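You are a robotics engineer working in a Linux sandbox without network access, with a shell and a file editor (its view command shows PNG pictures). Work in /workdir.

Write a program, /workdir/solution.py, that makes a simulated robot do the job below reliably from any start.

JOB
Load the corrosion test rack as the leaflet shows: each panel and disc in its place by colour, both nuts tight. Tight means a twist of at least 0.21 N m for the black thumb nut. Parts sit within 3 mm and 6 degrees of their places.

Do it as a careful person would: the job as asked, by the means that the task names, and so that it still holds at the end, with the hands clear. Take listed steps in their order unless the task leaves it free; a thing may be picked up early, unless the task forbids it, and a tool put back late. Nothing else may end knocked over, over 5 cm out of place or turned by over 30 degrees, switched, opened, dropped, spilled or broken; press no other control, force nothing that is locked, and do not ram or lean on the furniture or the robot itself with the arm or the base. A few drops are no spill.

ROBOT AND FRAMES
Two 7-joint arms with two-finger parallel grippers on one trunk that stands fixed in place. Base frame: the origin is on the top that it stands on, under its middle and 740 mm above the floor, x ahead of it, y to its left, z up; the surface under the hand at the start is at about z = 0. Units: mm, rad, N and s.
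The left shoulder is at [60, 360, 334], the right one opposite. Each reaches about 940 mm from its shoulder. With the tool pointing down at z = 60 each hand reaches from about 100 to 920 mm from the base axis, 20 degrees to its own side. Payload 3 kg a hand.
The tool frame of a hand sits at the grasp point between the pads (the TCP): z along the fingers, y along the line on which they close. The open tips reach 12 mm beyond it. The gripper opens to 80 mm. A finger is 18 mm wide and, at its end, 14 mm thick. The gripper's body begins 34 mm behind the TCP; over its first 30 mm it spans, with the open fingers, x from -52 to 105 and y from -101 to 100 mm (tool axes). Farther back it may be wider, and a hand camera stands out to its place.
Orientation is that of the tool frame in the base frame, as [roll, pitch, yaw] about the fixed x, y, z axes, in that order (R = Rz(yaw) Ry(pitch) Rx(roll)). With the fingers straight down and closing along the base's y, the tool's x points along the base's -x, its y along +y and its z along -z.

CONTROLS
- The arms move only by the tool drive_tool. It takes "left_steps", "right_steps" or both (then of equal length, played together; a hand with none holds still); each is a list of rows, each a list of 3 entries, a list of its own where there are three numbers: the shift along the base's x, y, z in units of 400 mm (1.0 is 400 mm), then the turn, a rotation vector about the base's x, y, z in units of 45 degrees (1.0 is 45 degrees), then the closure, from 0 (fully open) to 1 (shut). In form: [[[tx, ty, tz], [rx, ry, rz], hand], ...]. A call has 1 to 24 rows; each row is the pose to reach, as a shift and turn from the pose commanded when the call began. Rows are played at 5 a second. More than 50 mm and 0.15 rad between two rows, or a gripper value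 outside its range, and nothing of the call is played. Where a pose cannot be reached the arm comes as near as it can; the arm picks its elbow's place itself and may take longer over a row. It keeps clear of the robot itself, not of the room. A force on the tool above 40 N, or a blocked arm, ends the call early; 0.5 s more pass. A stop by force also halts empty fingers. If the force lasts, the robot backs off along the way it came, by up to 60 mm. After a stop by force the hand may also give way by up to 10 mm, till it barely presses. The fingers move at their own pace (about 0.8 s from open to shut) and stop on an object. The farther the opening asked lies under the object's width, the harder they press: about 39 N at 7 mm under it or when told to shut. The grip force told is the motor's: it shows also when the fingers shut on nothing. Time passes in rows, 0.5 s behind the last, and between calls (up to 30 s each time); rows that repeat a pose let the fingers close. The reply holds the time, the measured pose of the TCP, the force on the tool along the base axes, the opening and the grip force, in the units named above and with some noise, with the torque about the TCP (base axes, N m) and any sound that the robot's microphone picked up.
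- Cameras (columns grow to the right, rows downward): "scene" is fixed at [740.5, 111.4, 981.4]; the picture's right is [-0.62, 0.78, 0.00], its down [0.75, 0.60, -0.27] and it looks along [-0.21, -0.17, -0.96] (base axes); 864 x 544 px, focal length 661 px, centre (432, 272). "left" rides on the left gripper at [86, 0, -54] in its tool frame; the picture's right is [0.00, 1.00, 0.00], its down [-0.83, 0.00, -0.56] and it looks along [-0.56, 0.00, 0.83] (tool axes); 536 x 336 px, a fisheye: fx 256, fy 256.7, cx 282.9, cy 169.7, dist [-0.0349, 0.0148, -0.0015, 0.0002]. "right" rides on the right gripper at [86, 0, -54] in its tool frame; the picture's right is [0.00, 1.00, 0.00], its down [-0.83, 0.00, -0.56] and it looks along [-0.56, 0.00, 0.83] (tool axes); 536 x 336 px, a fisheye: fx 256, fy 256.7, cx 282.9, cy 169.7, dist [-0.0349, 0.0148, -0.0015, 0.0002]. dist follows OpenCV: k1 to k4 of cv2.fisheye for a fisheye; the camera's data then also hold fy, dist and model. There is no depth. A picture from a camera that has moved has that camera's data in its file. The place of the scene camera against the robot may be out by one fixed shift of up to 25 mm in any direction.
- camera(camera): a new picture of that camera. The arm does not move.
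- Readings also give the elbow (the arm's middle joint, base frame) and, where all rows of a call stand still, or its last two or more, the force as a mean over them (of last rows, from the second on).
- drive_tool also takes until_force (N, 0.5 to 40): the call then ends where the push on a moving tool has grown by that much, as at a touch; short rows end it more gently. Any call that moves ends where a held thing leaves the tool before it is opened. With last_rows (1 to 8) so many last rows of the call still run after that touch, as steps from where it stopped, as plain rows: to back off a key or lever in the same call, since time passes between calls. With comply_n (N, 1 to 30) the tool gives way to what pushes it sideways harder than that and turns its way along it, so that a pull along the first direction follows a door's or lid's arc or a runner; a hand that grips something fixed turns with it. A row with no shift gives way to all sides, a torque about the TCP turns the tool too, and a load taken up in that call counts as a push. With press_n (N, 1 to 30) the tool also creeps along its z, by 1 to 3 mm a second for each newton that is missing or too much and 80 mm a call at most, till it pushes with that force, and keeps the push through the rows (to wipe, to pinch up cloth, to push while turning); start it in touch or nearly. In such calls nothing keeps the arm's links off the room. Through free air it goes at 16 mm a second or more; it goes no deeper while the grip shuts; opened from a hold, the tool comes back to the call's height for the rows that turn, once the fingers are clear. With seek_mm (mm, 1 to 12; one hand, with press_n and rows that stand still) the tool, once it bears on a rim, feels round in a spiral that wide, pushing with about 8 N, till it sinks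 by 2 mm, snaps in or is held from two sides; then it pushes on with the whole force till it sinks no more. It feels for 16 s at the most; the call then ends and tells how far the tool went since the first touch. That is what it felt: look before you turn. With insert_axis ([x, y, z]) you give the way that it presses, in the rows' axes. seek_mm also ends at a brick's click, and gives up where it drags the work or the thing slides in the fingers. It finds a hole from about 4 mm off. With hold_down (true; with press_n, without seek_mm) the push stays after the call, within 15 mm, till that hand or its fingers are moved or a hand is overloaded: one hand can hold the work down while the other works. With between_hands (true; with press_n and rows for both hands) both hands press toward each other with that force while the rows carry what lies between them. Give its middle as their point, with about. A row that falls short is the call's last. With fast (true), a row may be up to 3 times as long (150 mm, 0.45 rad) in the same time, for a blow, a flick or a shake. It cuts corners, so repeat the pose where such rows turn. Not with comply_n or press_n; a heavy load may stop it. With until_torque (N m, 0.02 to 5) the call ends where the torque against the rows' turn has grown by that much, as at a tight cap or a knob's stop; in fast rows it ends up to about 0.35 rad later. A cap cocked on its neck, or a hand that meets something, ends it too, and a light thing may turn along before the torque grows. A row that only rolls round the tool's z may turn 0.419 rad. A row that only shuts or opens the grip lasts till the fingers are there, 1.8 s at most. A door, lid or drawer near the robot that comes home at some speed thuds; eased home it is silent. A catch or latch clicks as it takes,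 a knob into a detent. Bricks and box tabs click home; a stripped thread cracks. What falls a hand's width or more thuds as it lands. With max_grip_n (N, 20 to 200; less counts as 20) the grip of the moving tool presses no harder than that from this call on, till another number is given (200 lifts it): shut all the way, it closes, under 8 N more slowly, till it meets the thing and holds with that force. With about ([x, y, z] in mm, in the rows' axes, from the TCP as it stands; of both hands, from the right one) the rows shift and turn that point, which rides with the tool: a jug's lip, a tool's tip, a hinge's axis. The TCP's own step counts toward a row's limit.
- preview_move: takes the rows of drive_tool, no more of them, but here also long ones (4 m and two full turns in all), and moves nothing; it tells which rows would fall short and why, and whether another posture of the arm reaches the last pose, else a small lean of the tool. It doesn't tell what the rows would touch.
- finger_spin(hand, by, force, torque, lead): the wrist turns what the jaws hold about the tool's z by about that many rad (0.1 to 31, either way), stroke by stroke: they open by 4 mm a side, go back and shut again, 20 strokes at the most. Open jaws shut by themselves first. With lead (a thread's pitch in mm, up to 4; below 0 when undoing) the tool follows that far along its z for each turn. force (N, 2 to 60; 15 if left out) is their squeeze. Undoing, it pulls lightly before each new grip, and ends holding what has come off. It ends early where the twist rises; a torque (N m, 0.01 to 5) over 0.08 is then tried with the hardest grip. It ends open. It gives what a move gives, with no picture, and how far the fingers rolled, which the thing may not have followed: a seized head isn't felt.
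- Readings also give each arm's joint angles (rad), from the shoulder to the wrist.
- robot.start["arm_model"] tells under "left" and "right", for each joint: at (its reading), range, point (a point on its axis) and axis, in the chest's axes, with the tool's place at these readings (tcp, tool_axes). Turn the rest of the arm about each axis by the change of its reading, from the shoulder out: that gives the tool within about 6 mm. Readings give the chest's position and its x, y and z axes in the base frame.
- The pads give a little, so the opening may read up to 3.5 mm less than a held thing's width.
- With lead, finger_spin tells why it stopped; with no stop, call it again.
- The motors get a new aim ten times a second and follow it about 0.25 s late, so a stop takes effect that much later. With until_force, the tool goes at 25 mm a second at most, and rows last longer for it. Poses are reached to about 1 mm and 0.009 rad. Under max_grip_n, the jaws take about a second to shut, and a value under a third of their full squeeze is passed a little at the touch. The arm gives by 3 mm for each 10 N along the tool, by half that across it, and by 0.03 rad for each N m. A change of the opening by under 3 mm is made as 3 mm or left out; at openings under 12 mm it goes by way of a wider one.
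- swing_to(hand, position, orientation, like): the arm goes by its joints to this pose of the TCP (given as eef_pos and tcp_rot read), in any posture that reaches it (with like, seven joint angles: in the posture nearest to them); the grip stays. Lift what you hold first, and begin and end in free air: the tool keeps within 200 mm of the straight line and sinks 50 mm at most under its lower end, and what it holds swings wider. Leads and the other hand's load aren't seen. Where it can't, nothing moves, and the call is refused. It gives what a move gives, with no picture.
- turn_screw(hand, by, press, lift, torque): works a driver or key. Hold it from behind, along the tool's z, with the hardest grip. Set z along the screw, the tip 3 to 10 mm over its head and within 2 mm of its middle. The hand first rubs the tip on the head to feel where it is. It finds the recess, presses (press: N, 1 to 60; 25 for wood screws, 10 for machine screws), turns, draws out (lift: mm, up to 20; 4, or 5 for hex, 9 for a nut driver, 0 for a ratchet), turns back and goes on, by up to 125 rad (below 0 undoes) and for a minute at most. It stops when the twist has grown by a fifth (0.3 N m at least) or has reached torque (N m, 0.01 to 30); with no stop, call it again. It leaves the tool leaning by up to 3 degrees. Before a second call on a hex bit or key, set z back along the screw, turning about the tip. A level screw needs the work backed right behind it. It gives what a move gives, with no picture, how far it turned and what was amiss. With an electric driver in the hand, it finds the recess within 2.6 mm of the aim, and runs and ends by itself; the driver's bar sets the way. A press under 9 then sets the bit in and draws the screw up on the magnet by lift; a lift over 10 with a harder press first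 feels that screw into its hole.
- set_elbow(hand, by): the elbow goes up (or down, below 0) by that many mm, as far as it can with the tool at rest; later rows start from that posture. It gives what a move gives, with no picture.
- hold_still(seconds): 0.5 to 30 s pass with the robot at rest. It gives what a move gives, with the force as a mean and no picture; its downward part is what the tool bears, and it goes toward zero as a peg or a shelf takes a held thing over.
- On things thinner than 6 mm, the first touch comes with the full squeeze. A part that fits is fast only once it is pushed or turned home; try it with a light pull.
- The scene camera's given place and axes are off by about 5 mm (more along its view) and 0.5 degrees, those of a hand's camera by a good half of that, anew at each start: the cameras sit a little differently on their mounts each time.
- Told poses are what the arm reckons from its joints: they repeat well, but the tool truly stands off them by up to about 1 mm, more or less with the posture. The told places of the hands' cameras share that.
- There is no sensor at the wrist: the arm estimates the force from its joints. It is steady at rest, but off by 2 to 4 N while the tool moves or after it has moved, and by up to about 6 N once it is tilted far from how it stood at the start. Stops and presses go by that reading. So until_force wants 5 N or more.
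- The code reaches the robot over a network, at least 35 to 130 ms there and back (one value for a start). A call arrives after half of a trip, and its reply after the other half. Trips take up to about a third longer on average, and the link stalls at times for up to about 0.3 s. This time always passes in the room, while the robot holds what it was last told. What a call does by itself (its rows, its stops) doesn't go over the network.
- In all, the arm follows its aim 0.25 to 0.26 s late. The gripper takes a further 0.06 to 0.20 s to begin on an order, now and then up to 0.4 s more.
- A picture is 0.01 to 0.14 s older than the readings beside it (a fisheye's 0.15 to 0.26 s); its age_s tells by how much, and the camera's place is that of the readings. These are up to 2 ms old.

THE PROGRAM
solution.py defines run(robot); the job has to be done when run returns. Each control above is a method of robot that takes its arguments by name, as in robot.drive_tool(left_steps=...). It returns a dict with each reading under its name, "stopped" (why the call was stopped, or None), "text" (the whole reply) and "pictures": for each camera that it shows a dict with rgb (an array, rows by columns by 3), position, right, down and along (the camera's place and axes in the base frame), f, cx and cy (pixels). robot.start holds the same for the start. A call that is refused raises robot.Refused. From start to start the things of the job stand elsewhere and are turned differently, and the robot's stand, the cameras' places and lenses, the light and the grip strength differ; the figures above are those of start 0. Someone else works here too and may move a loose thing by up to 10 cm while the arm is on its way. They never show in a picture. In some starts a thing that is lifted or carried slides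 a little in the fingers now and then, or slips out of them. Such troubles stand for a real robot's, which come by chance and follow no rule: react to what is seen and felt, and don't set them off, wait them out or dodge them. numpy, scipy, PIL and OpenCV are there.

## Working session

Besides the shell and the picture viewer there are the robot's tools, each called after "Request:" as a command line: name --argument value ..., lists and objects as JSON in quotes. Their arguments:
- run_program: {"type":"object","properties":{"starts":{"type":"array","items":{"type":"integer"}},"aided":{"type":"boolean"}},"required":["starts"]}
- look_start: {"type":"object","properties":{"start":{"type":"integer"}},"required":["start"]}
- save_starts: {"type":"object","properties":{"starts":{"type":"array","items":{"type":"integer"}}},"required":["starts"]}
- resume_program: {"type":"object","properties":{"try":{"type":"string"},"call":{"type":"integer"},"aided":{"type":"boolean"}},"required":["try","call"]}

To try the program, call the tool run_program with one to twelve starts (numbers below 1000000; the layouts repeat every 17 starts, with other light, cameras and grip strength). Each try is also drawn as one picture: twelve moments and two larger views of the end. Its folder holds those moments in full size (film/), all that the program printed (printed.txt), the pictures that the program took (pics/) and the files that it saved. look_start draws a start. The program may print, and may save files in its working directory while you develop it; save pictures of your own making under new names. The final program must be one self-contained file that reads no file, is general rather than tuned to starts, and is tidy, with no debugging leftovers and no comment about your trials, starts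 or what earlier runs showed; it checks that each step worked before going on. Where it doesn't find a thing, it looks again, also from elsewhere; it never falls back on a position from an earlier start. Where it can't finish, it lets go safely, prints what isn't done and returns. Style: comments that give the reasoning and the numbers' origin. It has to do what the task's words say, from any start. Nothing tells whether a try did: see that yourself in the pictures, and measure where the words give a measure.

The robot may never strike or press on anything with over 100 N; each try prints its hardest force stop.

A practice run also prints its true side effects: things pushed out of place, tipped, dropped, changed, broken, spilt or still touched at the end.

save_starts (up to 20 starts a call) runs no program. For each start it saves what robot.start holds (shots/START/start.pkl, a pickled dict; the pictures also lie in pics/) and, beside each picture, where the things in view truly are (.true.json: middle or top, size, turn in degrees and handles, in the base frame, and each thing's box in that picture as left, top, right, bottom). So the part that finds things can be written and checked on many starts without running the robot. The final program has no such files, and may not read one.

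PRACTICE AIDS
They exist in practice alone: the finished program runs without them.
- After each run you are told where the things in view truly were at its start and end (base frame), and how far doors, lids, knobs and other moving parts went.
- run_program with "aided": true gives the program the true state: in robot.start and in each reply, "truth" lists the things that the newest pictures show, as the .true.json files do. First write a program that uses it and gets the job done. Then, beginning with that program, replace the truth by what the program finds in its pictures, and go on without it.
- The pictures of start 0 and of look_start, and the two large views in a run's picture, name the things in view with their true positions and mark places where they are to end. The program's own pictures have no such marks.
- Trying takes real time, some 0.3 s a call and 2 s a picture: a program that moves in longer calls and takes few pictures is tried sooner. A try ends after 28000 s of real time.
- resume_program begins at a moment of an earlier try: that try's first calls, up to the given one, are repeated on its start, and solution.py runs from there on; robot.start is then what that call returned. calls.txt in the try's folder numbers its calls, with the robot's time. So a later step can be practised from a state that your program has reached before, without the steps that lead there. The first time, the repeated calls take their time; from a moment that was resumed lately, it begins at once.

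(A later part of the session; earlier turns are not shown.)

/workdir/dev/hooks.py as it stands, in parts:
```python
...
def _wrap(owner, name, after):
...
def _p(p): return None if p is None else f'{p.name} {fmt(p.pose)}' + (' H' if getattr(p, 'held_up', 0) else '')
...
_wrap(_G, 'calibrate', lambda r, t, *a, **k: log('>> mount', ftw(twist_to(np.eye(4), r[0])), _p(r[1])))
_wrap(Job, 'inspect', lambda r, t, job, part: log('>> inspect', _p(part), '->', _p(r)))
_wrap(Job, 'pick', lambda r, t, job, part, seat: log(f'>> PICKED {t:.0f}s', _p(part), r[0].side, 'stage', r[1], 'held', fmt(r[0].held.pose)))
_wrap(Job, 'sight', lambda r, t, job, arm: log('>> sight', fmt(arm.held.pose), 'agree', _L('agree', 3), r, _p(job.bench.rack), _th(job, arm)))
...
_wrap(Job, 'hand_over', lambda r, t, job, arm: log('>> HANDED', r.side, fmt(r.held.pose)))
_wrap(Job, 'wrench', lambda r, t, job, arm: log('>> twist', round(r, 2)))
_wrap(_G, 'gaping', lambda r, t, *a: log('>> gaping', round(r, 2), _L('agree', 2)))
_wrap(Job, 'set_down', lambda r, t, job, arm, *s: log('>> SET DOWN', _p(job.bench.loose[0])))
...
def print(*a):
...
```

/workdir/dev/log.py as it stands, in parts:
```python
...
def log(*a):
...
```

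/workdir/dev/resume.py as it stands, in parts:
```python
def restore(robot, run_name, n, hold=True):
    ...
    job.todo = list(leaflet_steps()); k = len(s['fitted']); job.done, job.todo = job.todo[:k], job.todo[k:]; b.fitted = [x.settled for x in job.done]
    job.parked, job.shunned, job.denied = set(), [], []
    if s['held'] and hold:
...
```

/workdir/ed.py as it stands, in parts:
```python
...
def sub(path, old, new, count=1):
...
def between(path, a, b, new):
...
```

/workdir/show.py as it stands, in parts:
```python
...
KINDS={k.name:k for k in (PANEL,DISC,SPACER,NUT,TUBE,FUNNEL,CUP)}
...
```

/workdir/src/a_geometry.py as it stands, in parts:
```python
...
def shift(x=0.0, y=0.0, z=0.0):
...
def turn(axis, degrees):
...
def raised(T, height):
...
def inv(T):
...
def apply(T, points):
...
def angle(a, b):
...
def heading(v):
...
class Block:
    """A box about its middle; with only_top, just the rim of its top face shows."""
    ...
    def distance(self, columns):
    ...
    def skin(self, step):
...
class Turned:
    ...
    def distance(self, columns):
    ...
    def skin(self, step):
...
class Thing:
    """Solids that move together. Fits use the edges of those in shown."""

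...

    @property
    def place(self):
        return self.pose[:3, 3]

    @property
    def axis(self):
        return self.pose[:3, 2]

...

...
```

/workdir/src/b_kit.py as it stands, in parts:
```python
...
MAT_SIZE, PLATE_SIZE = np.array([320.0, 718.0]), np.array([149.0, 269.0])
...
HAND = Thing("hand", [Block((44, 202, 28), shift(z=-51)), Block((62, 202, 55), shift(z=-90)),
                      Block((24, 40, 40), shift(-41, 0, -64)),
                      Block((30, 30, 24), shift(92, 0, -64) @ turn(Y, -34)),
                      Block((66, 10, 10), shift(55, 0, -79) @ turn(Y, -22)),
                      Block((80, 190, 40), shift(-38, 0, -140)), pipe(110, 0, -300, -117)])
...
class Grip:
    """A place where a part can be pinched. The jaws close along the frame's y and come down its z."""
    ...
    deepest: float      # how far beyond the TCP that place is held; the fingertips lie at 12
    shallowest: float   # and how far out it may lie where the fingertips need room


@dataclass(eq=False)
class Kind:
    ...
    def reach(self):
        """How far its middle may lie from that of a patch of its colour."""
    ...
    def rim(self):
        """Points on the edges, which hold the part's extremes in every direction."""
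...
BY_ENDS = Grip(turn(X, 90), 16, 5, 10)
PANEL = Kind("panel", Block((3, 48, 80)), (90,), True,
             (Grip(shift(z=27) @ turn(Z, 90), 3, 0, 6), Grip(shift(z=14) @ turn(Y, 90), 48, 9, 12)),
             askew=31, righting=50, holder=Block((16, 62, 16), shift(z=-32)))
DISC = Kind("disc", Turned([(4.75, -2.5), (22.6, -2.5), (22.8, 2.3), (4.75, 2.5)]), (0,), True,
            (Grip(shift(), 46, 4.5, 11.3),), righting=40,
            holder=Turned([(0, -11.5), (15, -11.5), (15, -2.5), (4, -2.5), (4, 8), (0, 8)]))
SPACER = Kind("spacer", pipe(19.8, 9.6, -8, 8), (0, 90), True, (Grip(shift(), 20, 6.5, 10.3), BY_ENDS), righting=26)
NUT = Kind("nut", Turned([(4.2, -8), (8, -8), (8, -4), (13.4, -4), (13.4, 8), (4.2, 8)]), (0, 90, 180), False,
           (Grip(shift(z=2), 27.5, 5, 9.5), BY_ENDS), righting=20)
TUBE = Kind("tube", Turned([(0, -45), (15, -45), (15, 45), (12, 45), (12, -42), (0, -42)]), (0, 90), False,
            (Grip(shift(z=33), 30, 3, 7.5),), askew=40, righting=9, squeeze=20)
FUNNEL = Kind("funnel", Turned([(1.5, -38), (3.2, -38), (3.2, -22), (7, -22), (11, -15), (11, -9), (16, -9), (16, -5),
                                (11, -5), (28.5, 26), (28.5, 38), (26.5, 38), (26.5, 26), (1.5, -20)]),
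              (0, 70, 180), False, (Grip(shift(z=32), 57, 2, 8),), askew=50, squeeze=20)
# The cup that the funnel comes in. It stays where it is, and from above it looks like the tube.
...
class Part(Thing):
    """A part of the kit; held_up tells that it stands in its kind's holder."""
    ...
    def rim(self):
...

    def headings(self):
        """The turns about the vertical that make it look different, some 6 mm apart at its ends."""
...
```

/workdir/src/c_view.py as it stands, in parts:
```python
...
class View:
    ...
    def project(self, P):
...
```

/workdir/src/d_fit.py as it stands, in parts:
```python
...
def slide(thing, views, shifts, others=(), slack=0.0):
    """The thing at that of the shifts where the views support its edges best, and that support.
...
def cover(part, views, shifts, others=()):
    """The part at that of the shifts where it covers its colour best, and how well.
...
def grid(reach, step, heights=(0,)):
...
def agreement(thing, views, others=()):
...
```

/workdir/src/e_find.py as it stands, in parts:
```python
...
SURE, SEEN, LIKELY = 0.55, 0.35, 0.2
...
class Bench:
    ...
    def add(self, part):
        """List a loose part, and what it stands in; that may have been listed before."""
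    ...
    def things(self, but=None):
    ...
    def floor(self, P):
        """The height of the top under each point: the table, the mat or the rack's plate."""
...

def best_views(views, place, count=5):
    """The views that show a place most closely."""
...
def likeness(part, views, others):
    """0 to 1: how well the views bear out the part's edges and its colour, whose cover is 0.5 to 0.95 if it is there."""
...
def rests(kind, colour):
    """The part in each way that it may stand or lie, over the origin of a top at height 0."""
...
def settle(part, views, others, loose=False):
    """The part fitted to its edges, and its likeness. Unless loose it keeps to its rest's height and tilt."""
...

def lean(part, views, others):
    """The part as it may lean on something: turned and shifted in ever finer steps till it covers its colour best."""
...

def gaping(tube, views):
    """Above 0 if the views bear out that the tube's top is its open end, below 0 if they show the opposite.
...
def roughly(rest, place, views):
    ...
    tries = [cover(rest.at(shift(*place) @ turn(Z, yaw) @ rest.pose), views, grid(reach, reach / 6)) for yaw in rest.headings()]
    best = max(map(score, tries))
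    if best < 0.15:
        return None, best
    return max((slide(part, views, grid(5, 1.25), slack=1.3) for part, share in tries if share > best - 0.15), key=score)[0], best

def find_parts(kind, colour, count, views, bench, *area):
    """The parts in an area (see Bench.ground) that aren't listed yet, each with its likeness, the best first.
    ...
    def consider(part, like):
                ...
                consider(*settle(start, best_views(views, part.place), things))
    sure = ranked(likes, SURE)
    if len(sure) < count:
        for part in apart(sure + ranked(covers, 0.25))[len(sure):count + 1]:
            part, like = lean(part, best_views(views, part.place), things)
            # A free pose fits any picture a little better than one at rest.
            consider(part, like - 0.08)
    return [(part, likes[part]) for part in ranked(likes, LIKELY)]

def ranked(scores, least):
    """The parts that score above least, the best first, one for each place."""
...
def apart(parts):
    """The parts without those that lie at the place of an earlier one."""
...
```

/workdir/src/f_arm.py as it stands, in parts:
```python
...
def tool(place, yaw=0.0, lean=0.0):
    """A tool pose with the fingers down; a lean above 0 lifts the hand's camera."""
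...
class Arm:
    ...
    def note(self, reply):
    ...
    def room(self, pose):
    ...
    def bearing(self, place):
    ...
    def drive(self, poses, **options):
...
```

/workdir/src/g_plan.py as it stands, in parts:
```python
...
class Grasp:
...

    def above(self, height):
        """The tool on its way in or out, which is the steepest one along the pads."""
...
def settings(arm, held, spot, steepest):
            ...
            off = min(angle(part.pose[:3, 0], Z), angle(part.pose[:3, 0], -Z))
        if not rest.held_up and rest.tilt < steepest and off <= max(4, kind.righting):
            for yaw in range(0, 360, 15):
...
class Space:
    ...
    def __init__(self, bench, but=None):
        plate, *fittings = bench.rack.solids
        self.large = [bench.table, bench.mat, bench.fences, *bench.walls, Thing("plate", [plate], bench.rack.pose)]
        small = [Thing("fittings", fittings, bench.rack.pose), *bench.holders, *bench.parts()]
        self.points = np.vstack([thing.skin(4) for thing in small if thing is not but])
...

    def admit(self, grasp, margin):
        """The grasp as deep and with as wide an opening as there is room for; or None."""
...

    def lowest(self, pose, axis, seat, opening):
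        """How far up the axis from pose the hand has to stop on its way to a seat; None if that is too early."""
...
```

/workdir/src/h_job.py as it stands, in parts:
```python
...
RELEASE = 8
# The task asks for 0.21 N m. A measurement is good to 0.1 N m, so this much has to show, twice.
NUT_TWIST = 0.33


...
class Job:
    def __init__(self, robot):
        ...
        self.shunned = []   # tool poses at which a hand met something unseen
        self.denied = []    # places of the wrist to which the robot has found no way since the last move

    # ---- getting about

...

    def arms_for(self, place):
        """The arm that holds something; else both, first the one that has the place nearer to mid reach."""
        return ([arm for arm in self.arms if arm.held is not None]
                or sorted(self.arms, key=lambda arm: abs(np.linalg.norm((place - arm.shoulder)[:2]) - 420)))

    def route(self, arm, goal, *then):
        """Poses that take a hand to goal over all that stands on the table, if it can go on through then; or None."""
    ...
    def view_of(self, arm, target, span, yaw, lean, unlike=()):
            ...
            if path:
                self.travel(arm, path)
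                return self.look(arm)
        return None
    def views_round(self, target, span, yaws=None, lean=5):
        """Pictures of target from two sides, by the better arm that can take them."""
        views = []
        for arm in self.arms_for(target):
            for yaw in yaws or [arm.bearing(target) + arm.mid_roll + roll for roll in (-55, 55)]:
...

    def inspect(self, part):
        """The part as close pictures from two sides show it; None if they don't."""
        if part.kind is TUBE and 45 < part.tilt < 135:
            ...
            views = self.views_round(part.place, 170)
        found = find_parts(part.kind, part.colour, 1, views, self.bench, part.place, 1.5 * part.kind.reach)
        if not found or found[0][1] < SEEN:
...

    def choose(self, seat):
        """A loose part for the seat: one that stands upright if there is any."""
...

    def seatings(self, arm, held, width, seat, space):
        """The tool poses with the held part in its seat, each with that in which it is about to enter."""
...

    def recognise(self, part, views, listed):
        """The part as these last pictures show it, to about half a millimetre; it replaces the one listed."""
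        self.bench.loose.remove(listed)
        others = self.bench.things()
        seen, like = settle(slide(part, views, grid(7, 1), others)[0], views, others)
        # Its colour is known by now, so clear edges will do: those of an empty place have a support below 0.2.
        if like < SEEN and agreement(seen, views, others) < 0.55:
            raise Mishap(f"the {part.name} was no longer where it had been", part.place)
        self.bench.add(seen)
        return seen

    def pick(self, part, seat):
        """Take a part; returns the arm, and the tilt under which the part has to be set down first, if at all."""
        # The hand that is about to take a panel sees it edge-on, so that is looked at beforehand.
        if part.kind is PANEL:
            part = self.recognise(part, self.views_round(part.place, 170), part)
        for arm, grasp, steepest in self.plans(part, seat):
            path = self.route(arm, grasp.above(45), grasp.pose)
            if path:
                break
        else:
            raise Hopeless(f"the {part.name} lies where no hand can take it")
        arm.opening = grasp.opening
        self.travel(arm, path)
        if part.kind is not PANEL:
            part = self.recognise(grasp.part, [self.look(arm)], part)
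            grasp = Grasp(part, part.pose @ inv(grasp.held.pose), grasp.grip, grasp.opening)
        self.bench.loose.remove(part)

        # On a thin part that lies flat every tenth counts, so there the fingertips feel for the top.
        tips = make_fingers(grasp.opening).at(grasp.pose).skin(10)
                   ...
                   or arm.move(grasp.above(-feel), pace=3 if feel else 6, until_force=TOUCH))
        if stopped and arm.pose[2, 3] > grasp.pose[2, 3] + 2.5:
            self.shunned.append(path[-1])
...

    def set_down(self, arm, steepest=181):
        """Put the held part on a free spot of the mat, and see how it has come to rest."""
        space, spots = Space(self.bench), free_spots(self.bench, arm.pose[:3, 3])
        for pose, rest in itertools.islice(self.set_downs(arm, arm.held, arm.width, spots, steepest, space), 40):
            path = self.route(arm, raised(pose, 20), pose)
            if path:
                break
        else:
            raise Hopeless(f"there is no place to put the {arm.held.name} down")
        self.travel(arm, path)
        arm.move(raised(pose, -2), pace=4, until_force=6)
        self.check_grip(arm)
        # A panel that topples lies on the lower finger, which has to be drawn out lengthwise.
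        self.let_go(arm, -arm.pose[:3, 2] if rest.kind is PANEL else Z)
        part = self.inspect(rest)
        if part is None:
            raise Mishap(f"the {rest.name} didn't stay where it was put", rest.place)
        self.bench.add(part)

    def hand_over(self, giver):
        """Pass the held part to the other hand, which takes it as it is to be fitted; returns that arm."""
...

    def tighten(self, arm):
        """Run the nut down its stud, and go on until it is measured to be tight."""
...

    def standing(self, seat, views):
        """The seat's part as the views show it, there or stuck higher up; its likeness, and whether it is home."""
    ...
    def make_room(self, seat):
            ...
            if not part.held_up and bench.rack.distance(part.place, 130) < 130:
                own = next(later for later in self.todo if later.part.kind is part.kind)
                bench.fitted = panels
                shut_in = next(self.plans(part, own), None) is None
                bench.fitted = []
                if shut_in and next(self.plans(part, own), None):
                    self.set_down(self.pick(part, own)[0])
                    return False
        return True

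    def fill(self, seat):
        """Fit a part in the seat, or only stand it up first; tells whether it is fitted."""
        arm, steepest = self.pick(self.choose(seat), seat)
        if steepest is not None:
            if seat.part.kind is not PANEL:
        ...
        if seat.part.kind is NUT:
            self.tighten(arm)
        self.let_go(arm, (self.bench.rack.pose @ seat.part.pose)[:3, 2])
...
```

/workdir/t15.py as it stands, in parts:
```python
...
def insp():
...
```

```bash
cd /workdir
cat > t16.py <<'E'
from t15 import *
def lean2(part, views, others, floors):
    kind = part.kind
    step = min(22.5, np.degrees(6 / np.linalg.norm(kind.rim, axis=1).max()))
    tries = []
    for tilt, yaw, spin in itertools.product(np.arange(step, 91 if kind.reversible else 180, step), np.arange(0, 360, step), (0, 90) if kind is PANEL else (0,)):
        trial = Part(kind, part.colour, shift(*part.place[:2]) @ turn(Z, yaw) @ turn(Y, tilt) @ turn(Z, spin))
        trial = trial.at(raised(trial.pose, floors - trial.rim()[:, 2].min()))
        tries.append(cover(trial, views, grid(kind.reach * 0.6, kind.reach * 0.2, (0, 4, 8)), others))
    best = by_cost([(p, -s) for p, s in tries])[:14]
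    return sorted((settle(slide(p, views, grid(2.5, 1.25, (-2, 0, 2)), others, slack=1.3)[0], views, others, loose=True) for p in best), key=score, reverse=True)
if __name__=='__main__':
  ims=[]
  for run,ns,colour,kind,place in insp():
    if run<'022_start8' or kind in('tube','panel','disc'): continue
    V,b=load(run,ns); K=KINDS[kind]
    f=find_parts(K,colour,1,V,b,place,1.5*K.reach)
    if not f: continue
    p,like=f[0]
    u=apply(inv(b.mat.pose),p.place); edge=(np.abs(u[:2])-MAT_SIZE/2).max()
    if not (-20<edge<25 or like<0.62): continue
    t=time.time(); r=lean2(p,V,b.things(),b.floor(p.rim()).min()); q,l2=r[0]
    print(run[4:],ns[0],colour,kind,f'edge {edge:.0f} rest {like:.2f} t{p.tilt:.0f} lean',*[f'{l:.2f}/t{x.tilt:.0f}' for x,l in r[:4]],f'd{np.linalg.norm(q.place-p.place):.1f} {time.time()-t:.1f}s','<<<' if l2>like+0.03 else '',flush=True)
    if l2>like+0.03:
        for v in V:
            im=overlay(v,[q],sc=3); c=(np.array(v.rgb.shape[1::-1])-v.project(q.place))*3; c=c.astype(int); ims.append(cv2.getRectSubPix(im,(260,260),(float(c[0]),float(c[1]))))
  montage(ims,'m.png',4,1)
E
timeout 570 python3 t16.py
```

```text
start81 76 black nut edge 19 rest 0.71 t0 lean 0.72/t4 0.71/t2 0.71/t4 0.71/t2 d0.3 1.1s 
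start101 63 white spacer edge 24 rest 0.68 t90 lean 0.68/t90 0.68/t90 0.53/t69 0.53/t68 d0.1 0.8s 
start101 78 black nut edge 8 rest 0.56 t0 lean 0.54/t19 0.54/t23 0.53/t24 0.53/t25 d0.7 1.2s 
start101 102 white spacer edge -40 rest 0.60 t90 lean 0.60/t90 0.55/t82 0.55/t82 0.47/t23 d0.1 0.8s 
start87 44 orange funnel edge -18 rest 0.70 t0 lean 0.71/t0 0.71/t0 0.71/t0 0.71/t0 d0.2 6.7s 
start87 60 white spacer edge -16 rest 0.59 t0 lean 0.57/t23 0.57/t1 0.56/t2 0.56/t3 d3.8 0.7s 
start88 353 white spacer edge 14 rest 0.72 t0 lean 0.71/t25 0.70/t30 0.70/t24 0.70/t23 d3.9 0.8s 
start90 44 orange funnel edge -19 rest 0.69 t1 lean 0.69/t1 0.69/t1 0.69/t1 0.69/t1 d0.2 7.1s 
start90 70 white spacer edge -27 rest 0.59 t0 lean 0.45/t1 0.44/t0 0.44/t1 0.36/t68 d0.5 0.7s 
start90 83 black nut edge 13 rest 0.71 t0 lean 0.70/t8 0.70/t7 0.70/t7 0.70/t9 d0.9 1.3s 
start92 71 white spacer edge 14 rest 0.61 t90 lean 0.63/t83 0.62/t83 0.62/t85 0.62/t85 d0.6 0.7s 
start92 87 black nut edge -14 rest 0.75 t0 lean 0.57/t179 0.57/t179 0.57/t179 0.57/t179 d4.2 1.2s 
start92 304 white spacer edge 13 rest 0.69 t0 lean 0.69/t23 0.69/t30 0.69/t23 0.68/t24 d4.0 0.8s 
start93 69 white spacer edge -16 rest 0.46 t0 lean 0.50/t29 0.48/t3 0.47/t2 0.46/t11 d3.8 0.7s <<<
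start93 82 black nut edge -14 rest 0.76 t0 lean 0.58/t179 0.58/t179 0.57/t180 0.57/t179 d4.3 1.3s 
start97 86 white spacer edge -17 rest 0.53 t0 lean 0.66/t20 0.62/t35 0.56/t33 0.55/t8 d3.0 0.7s <<<
start97 94 black nut edge 23 rest 0.75 t0 lean 0.75/t3 0.75/t2 0.75/t3 0.74/t2 d0.5 1.3s 
start98 75 black nut edge 19 rest 0.72 t0 lean 0.72/t2 0.71/t3 0.71/t2 0.71/t2 d0.5 1.3s 
```

View /workdir/v/m.png

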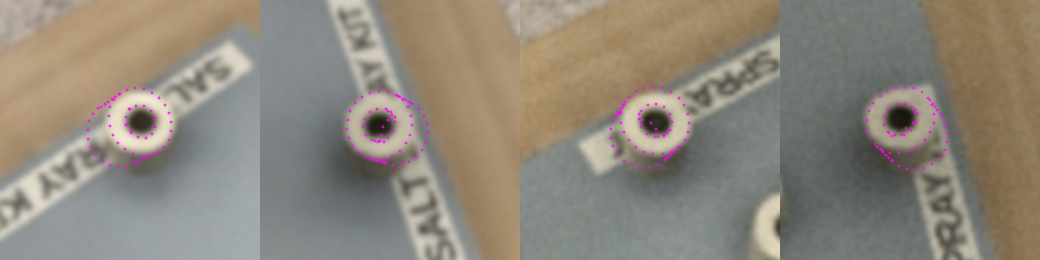

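```bash
cd /workdir && cat > t17.py <<'E'
from t16 import *
ims=[]
for ns in ([511,514],[502,511,514]):
    V,b=load('023_start101',ns)
    p,like=find_parts(NUT,'black',1,V,b,np.array([613.,56,8]),20)[0]
    r=lean2(p,V,b.things(),0.0); q=r[0][0]
    print(like,p.tilt,*[f'{l:.2f}/t{x.tilt:.0f}/{x.place.round()}' for x,l in r[:8]])
    for x in (p,q): print([(round(agreement(x,[v],b.things()),2), round(cover(x,[v],np.zeros((1,3)),b.things())[1],2)) for v in V], cover(x,V,np.zeros((1,3)),b.things())[1])
for x in (p,q):
  for v in V:
    im=overlay(v,[x],sc=4); c=(np.array(v.rgb.shape[1::-1])-v.project(x.place))*4; ims.append(cv2.getRectSubPix(im,(330,330),(float(c[0]),float(c[1]))))
montage(ims,'m.png',3,1)
E
python3 t17.py
```

```text
0.5524700804626245 0.0653900308343752 0.55/t18/[614.  57.  11.] 0.54/t144/[615.  57.  14.] 0.54/t147/[615.  57.  13.] 0.53/t23/[615.  57.  11.] 0.53/t148/[615.  57.  13.] 0.53/t26/[615.  57.  11.] 0.52/t18/[614.  57.  10.] 0.51/t19/[614.  57.  10.]
[(np.float64(0.52), np.float64(0.79)), (np.float64(0.52), np.float64(0.69))] 0.7983079816908139
[(np.float64(0.45), np.float64(0.79)), (np.float64(0.59), np.float64(0.67))] 0.785087101166795
0.46844118051294936 0.1049636459628984 0.67/t36/[613.  56.  12.] 0.67/t36/[613.  56.  12.] 0.66/t36/[613.  56.  12.] 0.60/t27/[614.  56.  11.] 0.49/t141/[615.  57.  15.] 0.49/t141/[615.  57.  15.] 0.48/t142/[615.  57.  15.] 0.41/t154/[615.  58.  16.]
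[(np.float64(0.31), np.float64(0.5)), (np.float64(0.57), np.float64(0.8)), (np.float64(0.53), np.float64(0.65))] 0.6727834341996282
[(np.float64(0.58), np.float64(0.85)), (np.float64(0.67), np.float64(0.78)), (np.float64(0.66), np.float64(0.71))] 0.8606772574448245
```

View /workdir/v/m.png

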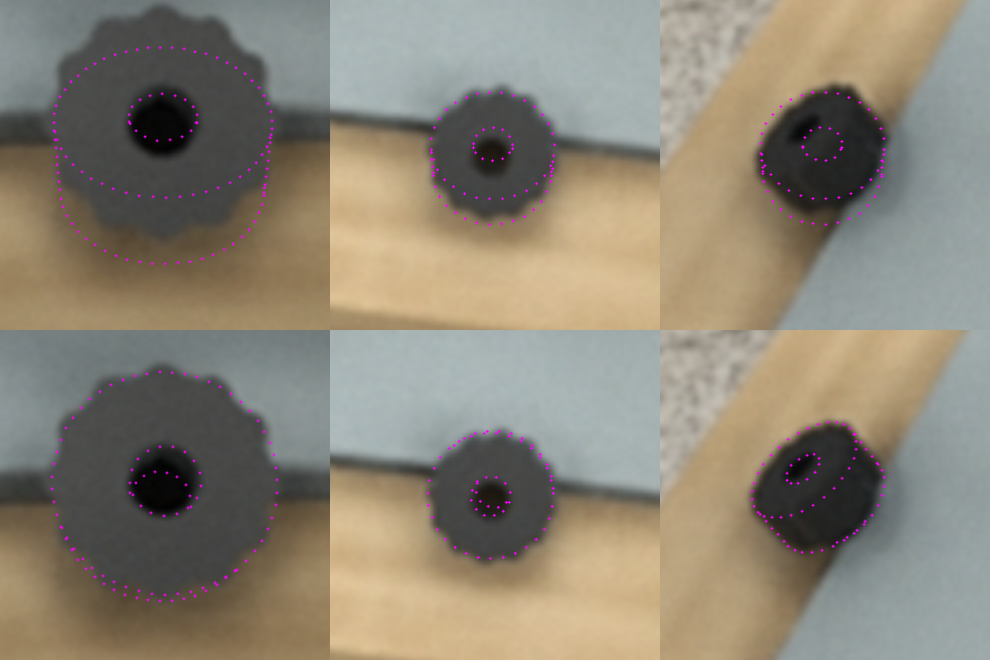

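```bash
cd /workdir && cat ed.py && python3 - <<'E'
from ed import *
# ---- leaning parts
between(F,'def lean(part, views, others):','def gaping(','''def lean(part, views, others, floor):
    """The part as it may lean on something over a top at that height, and its likeness.

    All its attitudes are tried, some 6 mm apart at its ends. Silhouettes sort them, then edges do.
    """
    kind, tries = part.kind, []
    step = min(22.5, np.degrees(6 / np.linalg.norm(kind.rim, axis=1).max()))
    for tilt, yaw, spin in itertools.product(np.arange(step, 90 + step if kind.reversible else 180, step),
                                             np.arange(0, 360, step), (0, 90) if kind is PANEL else (0,)):
        trial = Part(kind, part.colour, shift(*part.place[:2]) @ turn(Z, yaw) @ turn(Y, tilt) @ turn(Z, spin))
        trial = trial.at(raised(trial.pose, floor - trial.rim()[:, 2].min()))
        tries.append(cover(trial, views, grid(0.6 * kind.reach, 0.2 * kind.reach, (0, 4, 8))))
    tries = [slide(trial, views, grid(2.5, 1.25, (-2, 0, 2)), others, slack=1.3) for trial in best(tries, 60)]
    part, like = max((settle(trial, views, others, loose=True) for trial in best(tries, 10)), key=score)
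    # A free pose fits any picture a little better than one at rest. Without a known prop it is hard to believe.
    P = part.skin(3)
    propped = distance(others, P[P[:, 2] > P[:, 2].min() + 5]).min(initial=np.inf) < 2.5
    return part, like - (0.05 if propped else 0.15)


''')
sub(F,'''def best_views(''','''def best(options, count=None):
    """Of pairs of an option and its score, the options that score highest."""
    return [option for option, _ in sorted(options, key=score, reverse=True)[:count]]


def best_views(''')
sub(F,'''    best = max(map(score, tries))
    if best < 0.15:
        return None, best
    return max((slide(part, views, grid(5, 1.25), slack=1.3) for part, share in tries if share > best - 0.15), key=score)[0], best''',
'''    most = max(map(score, tries))
    tries = [slide(part, views, grid(5, 1.25), slack=1.3) for part, share in tries if share > most - 0.15 > 0]
    return max(tries, key=score)[0] if tries else None, most''')
sub(F,'''    sure = ranked(likes, SURE)
    if len(sure) < count:
        for part in apart(sure + ranked(covers, 0.25))[len(sure):count + 1]:
            part, like = lean(part, best_views(views, part.place), things)
            # A free pose fits any picture a little better than one at rest.
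            consider(part, like - 0.08)
''','''    # From close by, a part that leans by 35 degrees can still look surely upright.
    sure = [part for part in ranked(likes, SURE) if part.held_up or not area or likes[part] > SURE + 0.1]
    if len(sure) < count:
        for part in apart(sure + ranked(likes, SEEN) + ranked(covers, 0.25))[len(sure):count + 1]:
            consider(*lean(part, best_views(views, part.place), things, bench.floor(part.rim()).min()))
''')
# ---- grasps beside the mat's edge
sub(K,'''    shallowest: float   # and how far out it may lie where the fingertips need room
''','''    shallowest: float   # and how far out it may lie where the fingertips need room
    by_the_top: float = 0.0     # how much farther at a pinch, if the tool comes along the part's axis
''')
sub(K,"(Grip(shift(), 20, 6.5, 10.3), BY_ENDS), righting=26)","(Grip(shift(), 20, 6.5, 10.3, 3), BY_ENDS),\n              righting=26)")
sub(K,"(Grip(shift(z=2), 27.5, 5, 9.5), BY_ENDS)","(Grip(shift(z=2), 27.5, 5, 9.5, 2), BY_ENDS)")
sub(P,'''    def above(self, height):''','''    @property
    def spare(self):
        """By how much the tool may stay behind this pose, and still have enough of the part between the pads."""
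        place = inv(self.pose) @ self.part.pose @ self.grip.frame
        return self.grip.shallowest + self.grip.by_the_top * abs(place[2, 2]) - place[2, 3]

    def above(self, height):''')
sub(P,'''        self.large = [bench.table, bench.mat, bench.fences, *bench.walls, Thing("plate", [plate], bench.rack.pose)]
''','''        # The sides of the mat and the plate are known to 3 mm only, their tops much better.
        tops = [Thing("top", [Block(2 * solid.half + [6, 6, 0], solid.at)], thing.pose)
                for thing, solid in ((bench.mat, bench.mat.solids[0]), (bench.rack, plate))]
        self.large = [bench.table, bench.fences, *bench.walls, *tops]
''')
between(P,'    def admit(self, grasp, margin):','    def lowest(','''    def admit(self, grasp, margin, deep):
        """The grasp as deep and with as wide an opening as there is room for; or None."""
        grip = grasp.grip
        spare = grip.shallowest - grip.deepest if deep else grasp.spare
        if self.body_clear(grasp.pose, 3 + 2 * margin) and HAND.distance(grasp.held.rim()).min() > 3:
            for back, play in itertools.product(np.arange(0, spare + 0.1, 0.75), (14, 8)):
                pose = grasp.pose @ shift(z=-back)
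                if self.fingers_clear(pose, grip.width + play, margin):
                    return Grasp(grasp.part, pose, grip, grip.width + play)
        return None

''')
E
sed -n 1,220p src/a_geometry.py | grep -n "class Block" -A22; grep -n "def distance" -A12 src/a_geometry.py
```

```text
A='src/f_arm.py'; K='src/b_kit.py'; F='src/e_find.py'; J='src/h_job.py'; P='src/g_plan.py'; V='src/c_view.py'; G='src/a_geometry.py'; D='src/d_fit.py'
def sub(path, old, new, count=1):
    s=open(path).read(); assert old in s, (path, old); open(path,'w').write(s.replace(old,new,count))
def between(path, a, b, new):
    s=open(path).read(); i=s.index(a); j=s.index(b,i); open(path,'w').write(s[:i]+new+s[j:])
82:class Block:
83-    """A box about its middle; with only_top, just the rim of its top face shows."""
84-
85-    def __init__(self, size, at=None, only_top=False):
86-        self.half = np.array(size, float) / 2
87-        self.at = np.eye(4) if at is None else at
88-        self.low, self.high = -self.half, self.half
89-        self.only_top = only_top
90-
91-    def distance(self, columns):
92-        q = np.abs(columns) - self.half[:, None]
93-        return np.linalg.norm(np.maximum(q, 0), axis=0) + np.minimum(q.max(axis=0), 0)
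94-
95-    def edges(self, eye, step):
96-        points, tangents = [], []
97-        for k, sa, sb in itertools.product(range(3), (-1, 1), (-1, 1)):
98-            start = np.roll([-1, sa, sb], k) * self.half
99-            end = np.roll([1, sa, sb], k) * self.half
100-            if self.only_top and min(start[2], end[2]) < 0:
101-                continue
102-            line = spaced(start, end, step)
103-            points.append(line)
104-            tangents.append(np.tile(np.eye(3)[k], (len(line), 1)))
91:    def distance(self, columns):
92-        q = np.abs(columns) - self.half[:, None]
93-        return np.linalg.norm(np.maximum(q, 0), axis=0) + np.minimum(q.max(axis=0), 0)
94-
95-    def edges(self, eye, step):
96-        points, tangents = [], []
97-        for k, sa, sb in itertools.product(range(3), (-1, 1), (-1, 1)):
98-            start = np.roll([-1, sa, sb], k) * self.half
99-            end = np.roll([1, sa, sb], k) * self.half
100-            if self.only_top and min(start[2], end[2]) < 0:
101-                continue
102-            line = spaced(start, end, step)
103-            points.append(line)
--
125:    def distance(self, columns):
126-        r, z = np.hypot(*columns[:2]), columns[2]
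127-        nearest, inside = np.full(r.shape, np.inf), np.zeros(r.shape, bool)
128-        for (r0, z0), (r1, z1) in self.faces:
129-            dr, dz = r1 - r0, z1 - z0
130-            t = np.clip(((r - r0) * dr + (z - z0) * dz) / (dr * dr + dz * dz), 0, 1)
131-            nearest = np.minimum(nearest, np.hypot(r - r0 - t * dr, z - z0 - t * dz))
132-            if dz:
133-                inside ^= ((z0 > z) != (z1 > z)) & (r < r0 + (z - z0) * dr / dz)
134-        return np.where(inside, -nearest, nearest)
135-
136-    @staticmethod
137-    def ring(r, z, step):
--
190:    def distance(self, P, within=30.0):
191-        return distance([self], P, within)
192-
193-    def edges(self, eye, step):
194-        points, tangents = [], []
195-        for solid in self.shown:
196-            T = self.pose @ solid.at
197-            P, D = solid.edges(apply(inv(T), eye), step)
198-            points.append(apply(T, P))
199-            tangents.append(D @ T[:3, :3].T)
200-        return np.vstack(points), np.vstack(tangents)
201-
202-    def skin(self, step):
--
206:def distance(things, P, within=30.0):
207-    """Signed distance of the points from the nearest of the things, capped at within."""
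208-    columns = np.asarray(P, float).reshape(-1, 3).T.copy()
209-    nearest = np.full(columns.shape[1], float(within))
210-    low, high = columns.min(1, initial=np.inf) - within, columns.max(1, initial=-np.inf) + within
211-    for thing in things:
212-        for solid in thing.solids:
213-            T = thing.pose @ solid.at
214-            R, origin = T[:3, :3], T[:3, 3:]
215-            middle, span = R @ (solid.low + solid.high) / 2 + T[:3, 3], np.abs(R) @ (solid.high - solid.low) / 2
216-            if (middle + span > low).all() and (middle - span < high).all():
217-                near = np.flatnonzero((np.abs(columns - middle[:, None]) < (span + within)[:, None]).all(0))
218-                if len(near):
```

```bash
cd /workdir && python3 - <<'E'
from ed import *
sub(J,'''# The task asks for 0.21 N m. A measurement is good to 0.1 N m, so this much has to show, twice.
NUT_TWIST = 0.33
''','''# The task asks for 0.21 N m. Measurements scatter by 0.06 N m, so two of them have to show a margin:
# the larger one if the grip is strong enough for that.
TIGHT, AMPLY_TIGHT = 0.25, 0.33
''')
sub(J,'''        self.denied = []    # places of the wrist to which the robot has found no way since the last move
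''','''        self.denied = []    # places of the wrist to which the robot has found no way since the last move
        self.confirmed = None   # the part that was last found again where a doubtful picture had shown it
''')
between(J,'    def arms_for(self, place):','    def route(','''    def arms_for(self, place):
        """Both arms, first the one that has the place nearer to mid reach."""
        return sorted(self.arms, key=lambda arm: abs(np.linalg.norm((place - arm.shoulder)[:2]) - 420))

''')
sub(J,'''        """Pictures of target from two sides, by the better arm that can take them."""
        views = []
        for arm in self.arms_for(target):''','''        """Pictures of target from two sides, by the arm that holds something, else the better one that can."""
        views = []
        for arm in [arm for arm in self.arms if arm.held is not None] or self.arms_for(target):''')
sub(J,'''    def inspect(self, part):
        """The part as close pictures from two sides show it; None if they don't."""''','''    def inspect(self, part, taken=()):
        """The part as close pictures from two sides show it, with those already taken; None if they don't."""''')
sub(J,"found = find_parts(part.kind, part.colour, 1, views, self.bench, part.place, 1.5 * part.kind.reach)","found = find_parts(part.kind, part.colour, 1, [*views, *taken], self.bench, part.place, 1.5 * part.kind.reach)")
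between(J,'    def choose(self, seat):','    def seatings(','''    def choices(self, seat):
        """The loose parts for the seat, first those that stand upright."""
        wanted = seat.part.kind, seat.part.colour
        for yaw in (None, 0, 120, -120):
            if yaw is not None:
                self.take_stock([view for arm in self.arms for view in self.sweep(arm, yaw, 15)])
            parts = [part for part in self.bench.loose if (part.kind, part.colour) == wanted]
            if parts:
                return sorted(parts, key=lambda part: part.tilt > 20)
        raise Hopeless(f"no {seat.part.name} is to be found")

    def seat_for(self, part):
        return next(seat for seat in self.todo if seat.part.kind is part.kind)

    def plans(self, part, seat, shifting=True):
        """(arm, grasp, steepest): first the grasps in which the part can go straight to its seat.

        Then those from which it can be set down more upright, and with shifting those that just get
        it out of an awkward place; steepest is the tilt which it is then to stay under. A panel
        can't be stood up on the mat, so it is passed to the other hand instead.
        """
        space, spots = Space(self.bench, part), free_spots(self.bench, part.place, part)
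        options = grasps(self.arms_for(part.place), part)

        def onward(arm, grasp, steepest):
            held, grip = grasp.held, grasp.grip
            if steepest is None:
                return self.seatings(arm, held, grip.width, seat, space)
            if part.kind is PANEL:
                return self.passings(arm, held, space)
            return self.set_downs(arm, held, grip.width, spots, steepest, space)

        aims = [None, part.tilt - 10] + [part.tilt + 25] * shifting
        for steepest, (margin, deep) in itertools.product(aims, ((4, True), (4, False), (1.5, False))):
            dead_ends = set()
            for arm, grasp in options:
                way_on = arm, tuple(np.round(grasp.held.axis, 1)), grasp.grip
                fitting = grasp.grip is part.kind.grips[0] and angle(grasp.held.axis, -Z) < part.kind.askew
                if way_on in dead_ends or steepest is None and not fitting:
                    continue
                grasp = space.admit(grasp, margin, deep)
                if grasp and min(arm.room(grasp.pose), arm.room(raised(grasp.pose, 130))) > 0.1:
                    if next(onward(arm, grasp, steepest), None):
                        yield arm, grasp, steepest
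                    else:
                        dead_ends.add(way_on)

''')
between(J,'    def recognise(self','        arm.opening = grasp.opening','''    def recognise(self, part, views, listed):
        """The part as these last pictures show it, to about half a millimetre; it replaces the one listed."""
        self.bench.loose.remove(listed)
        others = self.bench.things()
        seen, like = settle(slide(part, views, grid(7, 1), others)[0], views, others)
        # Its colour is known by now, so clear edges will do: those of an empty place have a support below 0.2.
        if like < (LIKELY if listed is self.confirmed else SEEN) and agreement(seen, views, others) < 0.55:
            self.confirmed = self.inspect(part, views)
            if self.confirmed:
                self.bench.add(self.confirmed)
                raise Mishap(f"the {part.name} doesn't lie as was thought")
            raise Mishap(f"the {part.name} is no longer where it was", part.place)
        self.bench.add(seen)
        return seen

    def pick(self, part, seat):
        """Take a part; returns the arm and the tilt under which the part has to be set down first, if at all.

        Returns None where no hand can take it.
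        """
        # The hand that is about to take a panel sees it edge-on, so that is looked at beforehand.
        if part.kind is PANEL:
            part = self.recognise(part, self.views_round(part.place, 170), part)
        for arm, grasp, steepest in self.plans(part, seat):
            path = self.route(arm, grasp.above(45), grasp.pose)
            if path:
                break
        else:
            return None
''')
sub(J,"if stopped and arm.pose[2, 3] > grasp.pose[2, 3] + 2.5:","if stopped and arm.pose[2, 3] > grasp.pose[2, 3] + max(2.5, grasp.spare):")
between(J,'    def set_down(self','        self.travel(arm, path)\n        arm.move(raised(pose, -2)','''    def set_down(self, arm, steepest=181):
        """Put the held part on a free spot of the mat, and see how it has come to rest."""
        space, spots, prospects = Space(self.bench), free_spots(self.bench, arm.pose[:3, 3]), {}

        def promising(option):
            rest = option[1]
            way = *np.round(rest.place / 40), *np.round(2 * rest.axis)
            if way not in prospects:
                prospects[way] = any(self.plans(rest, self.seat_for(rest), shifting=False))
            return prospects[way]

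        # Best so that a hand can bring it on from there.
        first, second = (self.set_downs(arm, arm.held, arm.width, spots, steepest, space) for _ in range(2))
        for pose, rest in itertools.islice(itertools.chain(filter(promising, first), second), 80):
            path = self.route(arm, raised(pose, 20), pose)
            if path:
                break
        else:
            raise Hopeless(f"there is no place to put the {arm.held.name} down")
''')
between(J,'    def tighten(self','    def standing(','''    def tighten(self, arm, seat):
        """Run the nut down its stud, and twist it on until it is measured to be tight."""
        place, grip = apply(arm.pose, arm.held.place), NUT.grips[0]
        over = (grip.frame[2, 3] + grip.deepest) * Z
        down = np.r_[place[:2], seat.part.place[2]] + over
        arm.held = None
        arm.jaws(arm.width + RELEASE + 4)
        arm.move(tool(place + over, heading(-arm.aim[:3, 0])))
        series = 0
        for _ in range(8):
            # It has five turns to go, of 1.5 mm each, and a call lasts for some three.
            arm.note(self.robot.finger_spin(hand=arm.side, by=31, lead=1.5, force=15, torque=AMPLY_TIGHT))
            arm.aim = arm.pose
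            if arm.reply["stopped"] or arm.pose[2, 3] < down[2] - 2:
                # That stop goes by a reading which errs widely in motion, so it proves nothing.
                twist, series = self.wrench(arm, down), series + 1
                if twist > TIGHT:
                    return
                if series > 3:
                    break
        print(f"Not sure: the {seat.name} may not be tight.")

    def wrench(self, arm, place):
        """Twist the nut at place on with the hardest grip; returns the torque that it twice withstood.

        The pads slip on the 12 ribs, and bite twice as well at one of each 30 degrees as on average:
        0.33 N m with the weakest grip, 0.7 with the strongest. So the strokes step through two ribs.
        """
        twists = [0.0]
        for yaw in arm.bearing(place) + arm.mid_roll + np.arange(30, -30, -5):
            arm.move(tool(place, yaw))
            arm.jaws(0)
            arm.drive([tool(place, yaw - degrees) for degrees in (2, 4, 6, 6)])
            # The reading is off by 0.1 N m or more after each move, but stays so while only the jaws open.
            loaded = arm.torque
            arm.jaws(arm.width + RELEASE + 4)
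            arm.drive([arm.aim] * 2)
            twists = sorted([*twists, loaded - arm.torque])
            if twists[-2] > AMPLY_TIGHT:
                break
        return twists[-2]

''')
sub(J,'''                own = next(later for later in self.todo if later.part.kind is part.kind)
                bench.fitted = panels
                shut_in = next(self.plans(part, own), None) is None
                bench.fitted = []
                if shut_in and next(self.plans(part, own), None):
                    self.set_down(self.pick(part, own)[0])
                    return False
''','''                bench.fitted = panels
                shut_in = not any(self.plans(part, self.seat_for(part)))
                bench.fitted = []
                picked = shut_in and self.pick(part, self.seat_for(part))
                if picked:
                    self.set_down(picked[0])
                    return False
''')
sub(J,'''        arm, steepest = self.pick(self.choose(seat), seat)
''','''        picked = next(filter(None, (self.pick(part, seat) for part in self.choices(seat))), None)
        if not picked:
            if not self.shunned:
                raise Hopeless(f"no hand can take the {seat.part.name} where it lies")
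            self.shunned = []
            raise Mishap(f"only ways to the {seat.part.name} are left on which a hand was stopped")
        arm, steepest = picked
''')
sub(J,"self.tighten(arm)","self.tighten(arm, seat)")
sub(P,'''        if not rest.held_up and rest.tilt < steepest and off <= max(4, kind.righting):''','''        if rest.steady and rest.tilt < steepest and off <= max(4, kind.righting):''')
sub(K,'''    def headings(self):''','''    @property
    def steady(self):
        """Whether it can be set down like this on a bare top; the funnel does stand on its tip, but only just."""
        rim = self.rim()
        feet = rim[rim[:, 2] < rim[:, 2].min() + 1]
        return not self.held_up and np.ptp(feet[:, :2], axis=0).max() > 0.3 * (self.place[2] - feet[0, 2])

    def headings(self):''')
sub(K,"askew=50, squeeze=20)","askew=50, righting=15, squeeze=20)")
sub('dev/hooks.py',"_wrap(Job, 'inspect', lambda r, t, job, part:","_wrap(Job, 'inspect', lambda r, t, job, part, *a:")
sub('dev/hooks.py',"lambda r, t, job, part, seat: log(f'>> PICKED","lambda r, t, job, part, seat: log(f'>> NO PLAN {t:.0f}s', _p(part)) if r is None else log(f'>> PICKED")
sub('dev/hooks.py',"lambda r, t, job, arm: log('>> twist', round(r, 2))","lambda r, t, job, arm, *a: log('>> twist', round(r, 2))")
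sub('dev/hooks.py',"_wrap(_G, 'gaping'","_wrap(_G, 'lean', lambda r, t, *a: log(f'>> lean {t:.0f}s', _p(r[0]), round(r[1], 2)))\n_wrap(_G, 'gaping'")
sub('dev/resume.py',"job.parked, job.shunned, job.denied = set(), [], []","job.parked, job.shunned, job.denied, job.confirmed = set(), [], [], None")
E
./build.sh dev/log.py dev/hooks.py; cat tp.py | head -50
python3 - <<'E'
from show import *
for K in (PANEL,DISC,SPACER,NUT,TUBE,FUNNEL): print(K.name,[(round(r.tilt),r.steady) for r in rests(K,'x')])
E
```

```text
# offline planner test on the true layouts
from tools import *
import sys,time,glob,types
g=src(); globals().update(g)
def world(s):
    st=load(s); rb=types.SimpleNamespace(start=st); job=Job.__new__(Job); job.robot=rb; job.arms=[Arm(rb,k) for k in PARKS]
    M=matpose(g,s); b=job.bench=Bench(make_mat().at(M),[a.shoulder for a in job.arms]); b.rack=b.rack.at(M@shift(-39.7,1)); job.todo=list(leaflet_steps()); job.done=[]; job.shunned=[]; job.denied=[]; job.parked=set(); d={}
    for f in glob.glob(f'shots/{s}/pics/*.true.json'):
        for t in json.load(open(f))['things']: d[(t['name'],tuple(np.round(t['centre'])))]=t
    for t in d.values():
        w=t['name'].split(); kind={'disc':DISC,'spacer':SPACER,'panel':PANEL}[w[-1]]; col='white' if kind is SPACER else w[0]
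        T=shift(*t['centre'])
        if kind is PANEL: T=T@turn(Z,t['yaw']-90)
        if kind is SPACER and t.get('tilt',0)>45: T=T@turn(Z,t['yaw']+90)@turn(Y,90)
        b.add(Part(kind,col,T,kind is not SPACER))
    return job
def tag(p,r,t): return f'{p.kind.name[:2]}:'+('NONE' if r is None else f'{r[0].side[0]}{lean_of(r[1].pose):.0f}'+('' if r[2] is None else f'S{r[2]:.0f}'))+(f'({t:.0f}s)' if t>2 else '')
if __name__=='__main__':
  for s in map(int,sys.argv[1:]):
    job=world(s); b=job.bench; out=[]
    M=b.mat.pose
    b.loose+=[Part(NUT,'black',M@shift(140,0,16)),Part(NUT,'black',M@shift(140,60,16)),Part(TUBE,'white',M@shift(120,430,15)@turn(Z,s*67)@turn(Y,90)),Part(FUNNEL,'orange',M@shift(70,201,47))]
    for seat in job.todo:
        c=[p for p in b.loose if (p.kind,p.colour)==(seat.part.kind,seat.part.colour)]
        if c:
            p=min(c,key=lambda p:p.tilt>20); t=time.time(); r=next(job.plans(p,seat),None); t=time.time()-t
            out.append(tag(p,r,t))
            b.loose.remove(p)
        b.fitted.append(seat.part)
    print(s,' '.join(out),flush=True)
panel [(0, False), (90, np.True_)]
disc [(0, False), (0, np.True_)]
spacer [(0, np.True_), (90, np.True_)]
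nut [(0, np.True_), (90, np.True_), (180, np.True_)]
tube [(0, np.True_), (90, np.True_)]
funnel [(0, np.False_), (70, np.True_), (180, np.True_)]
```

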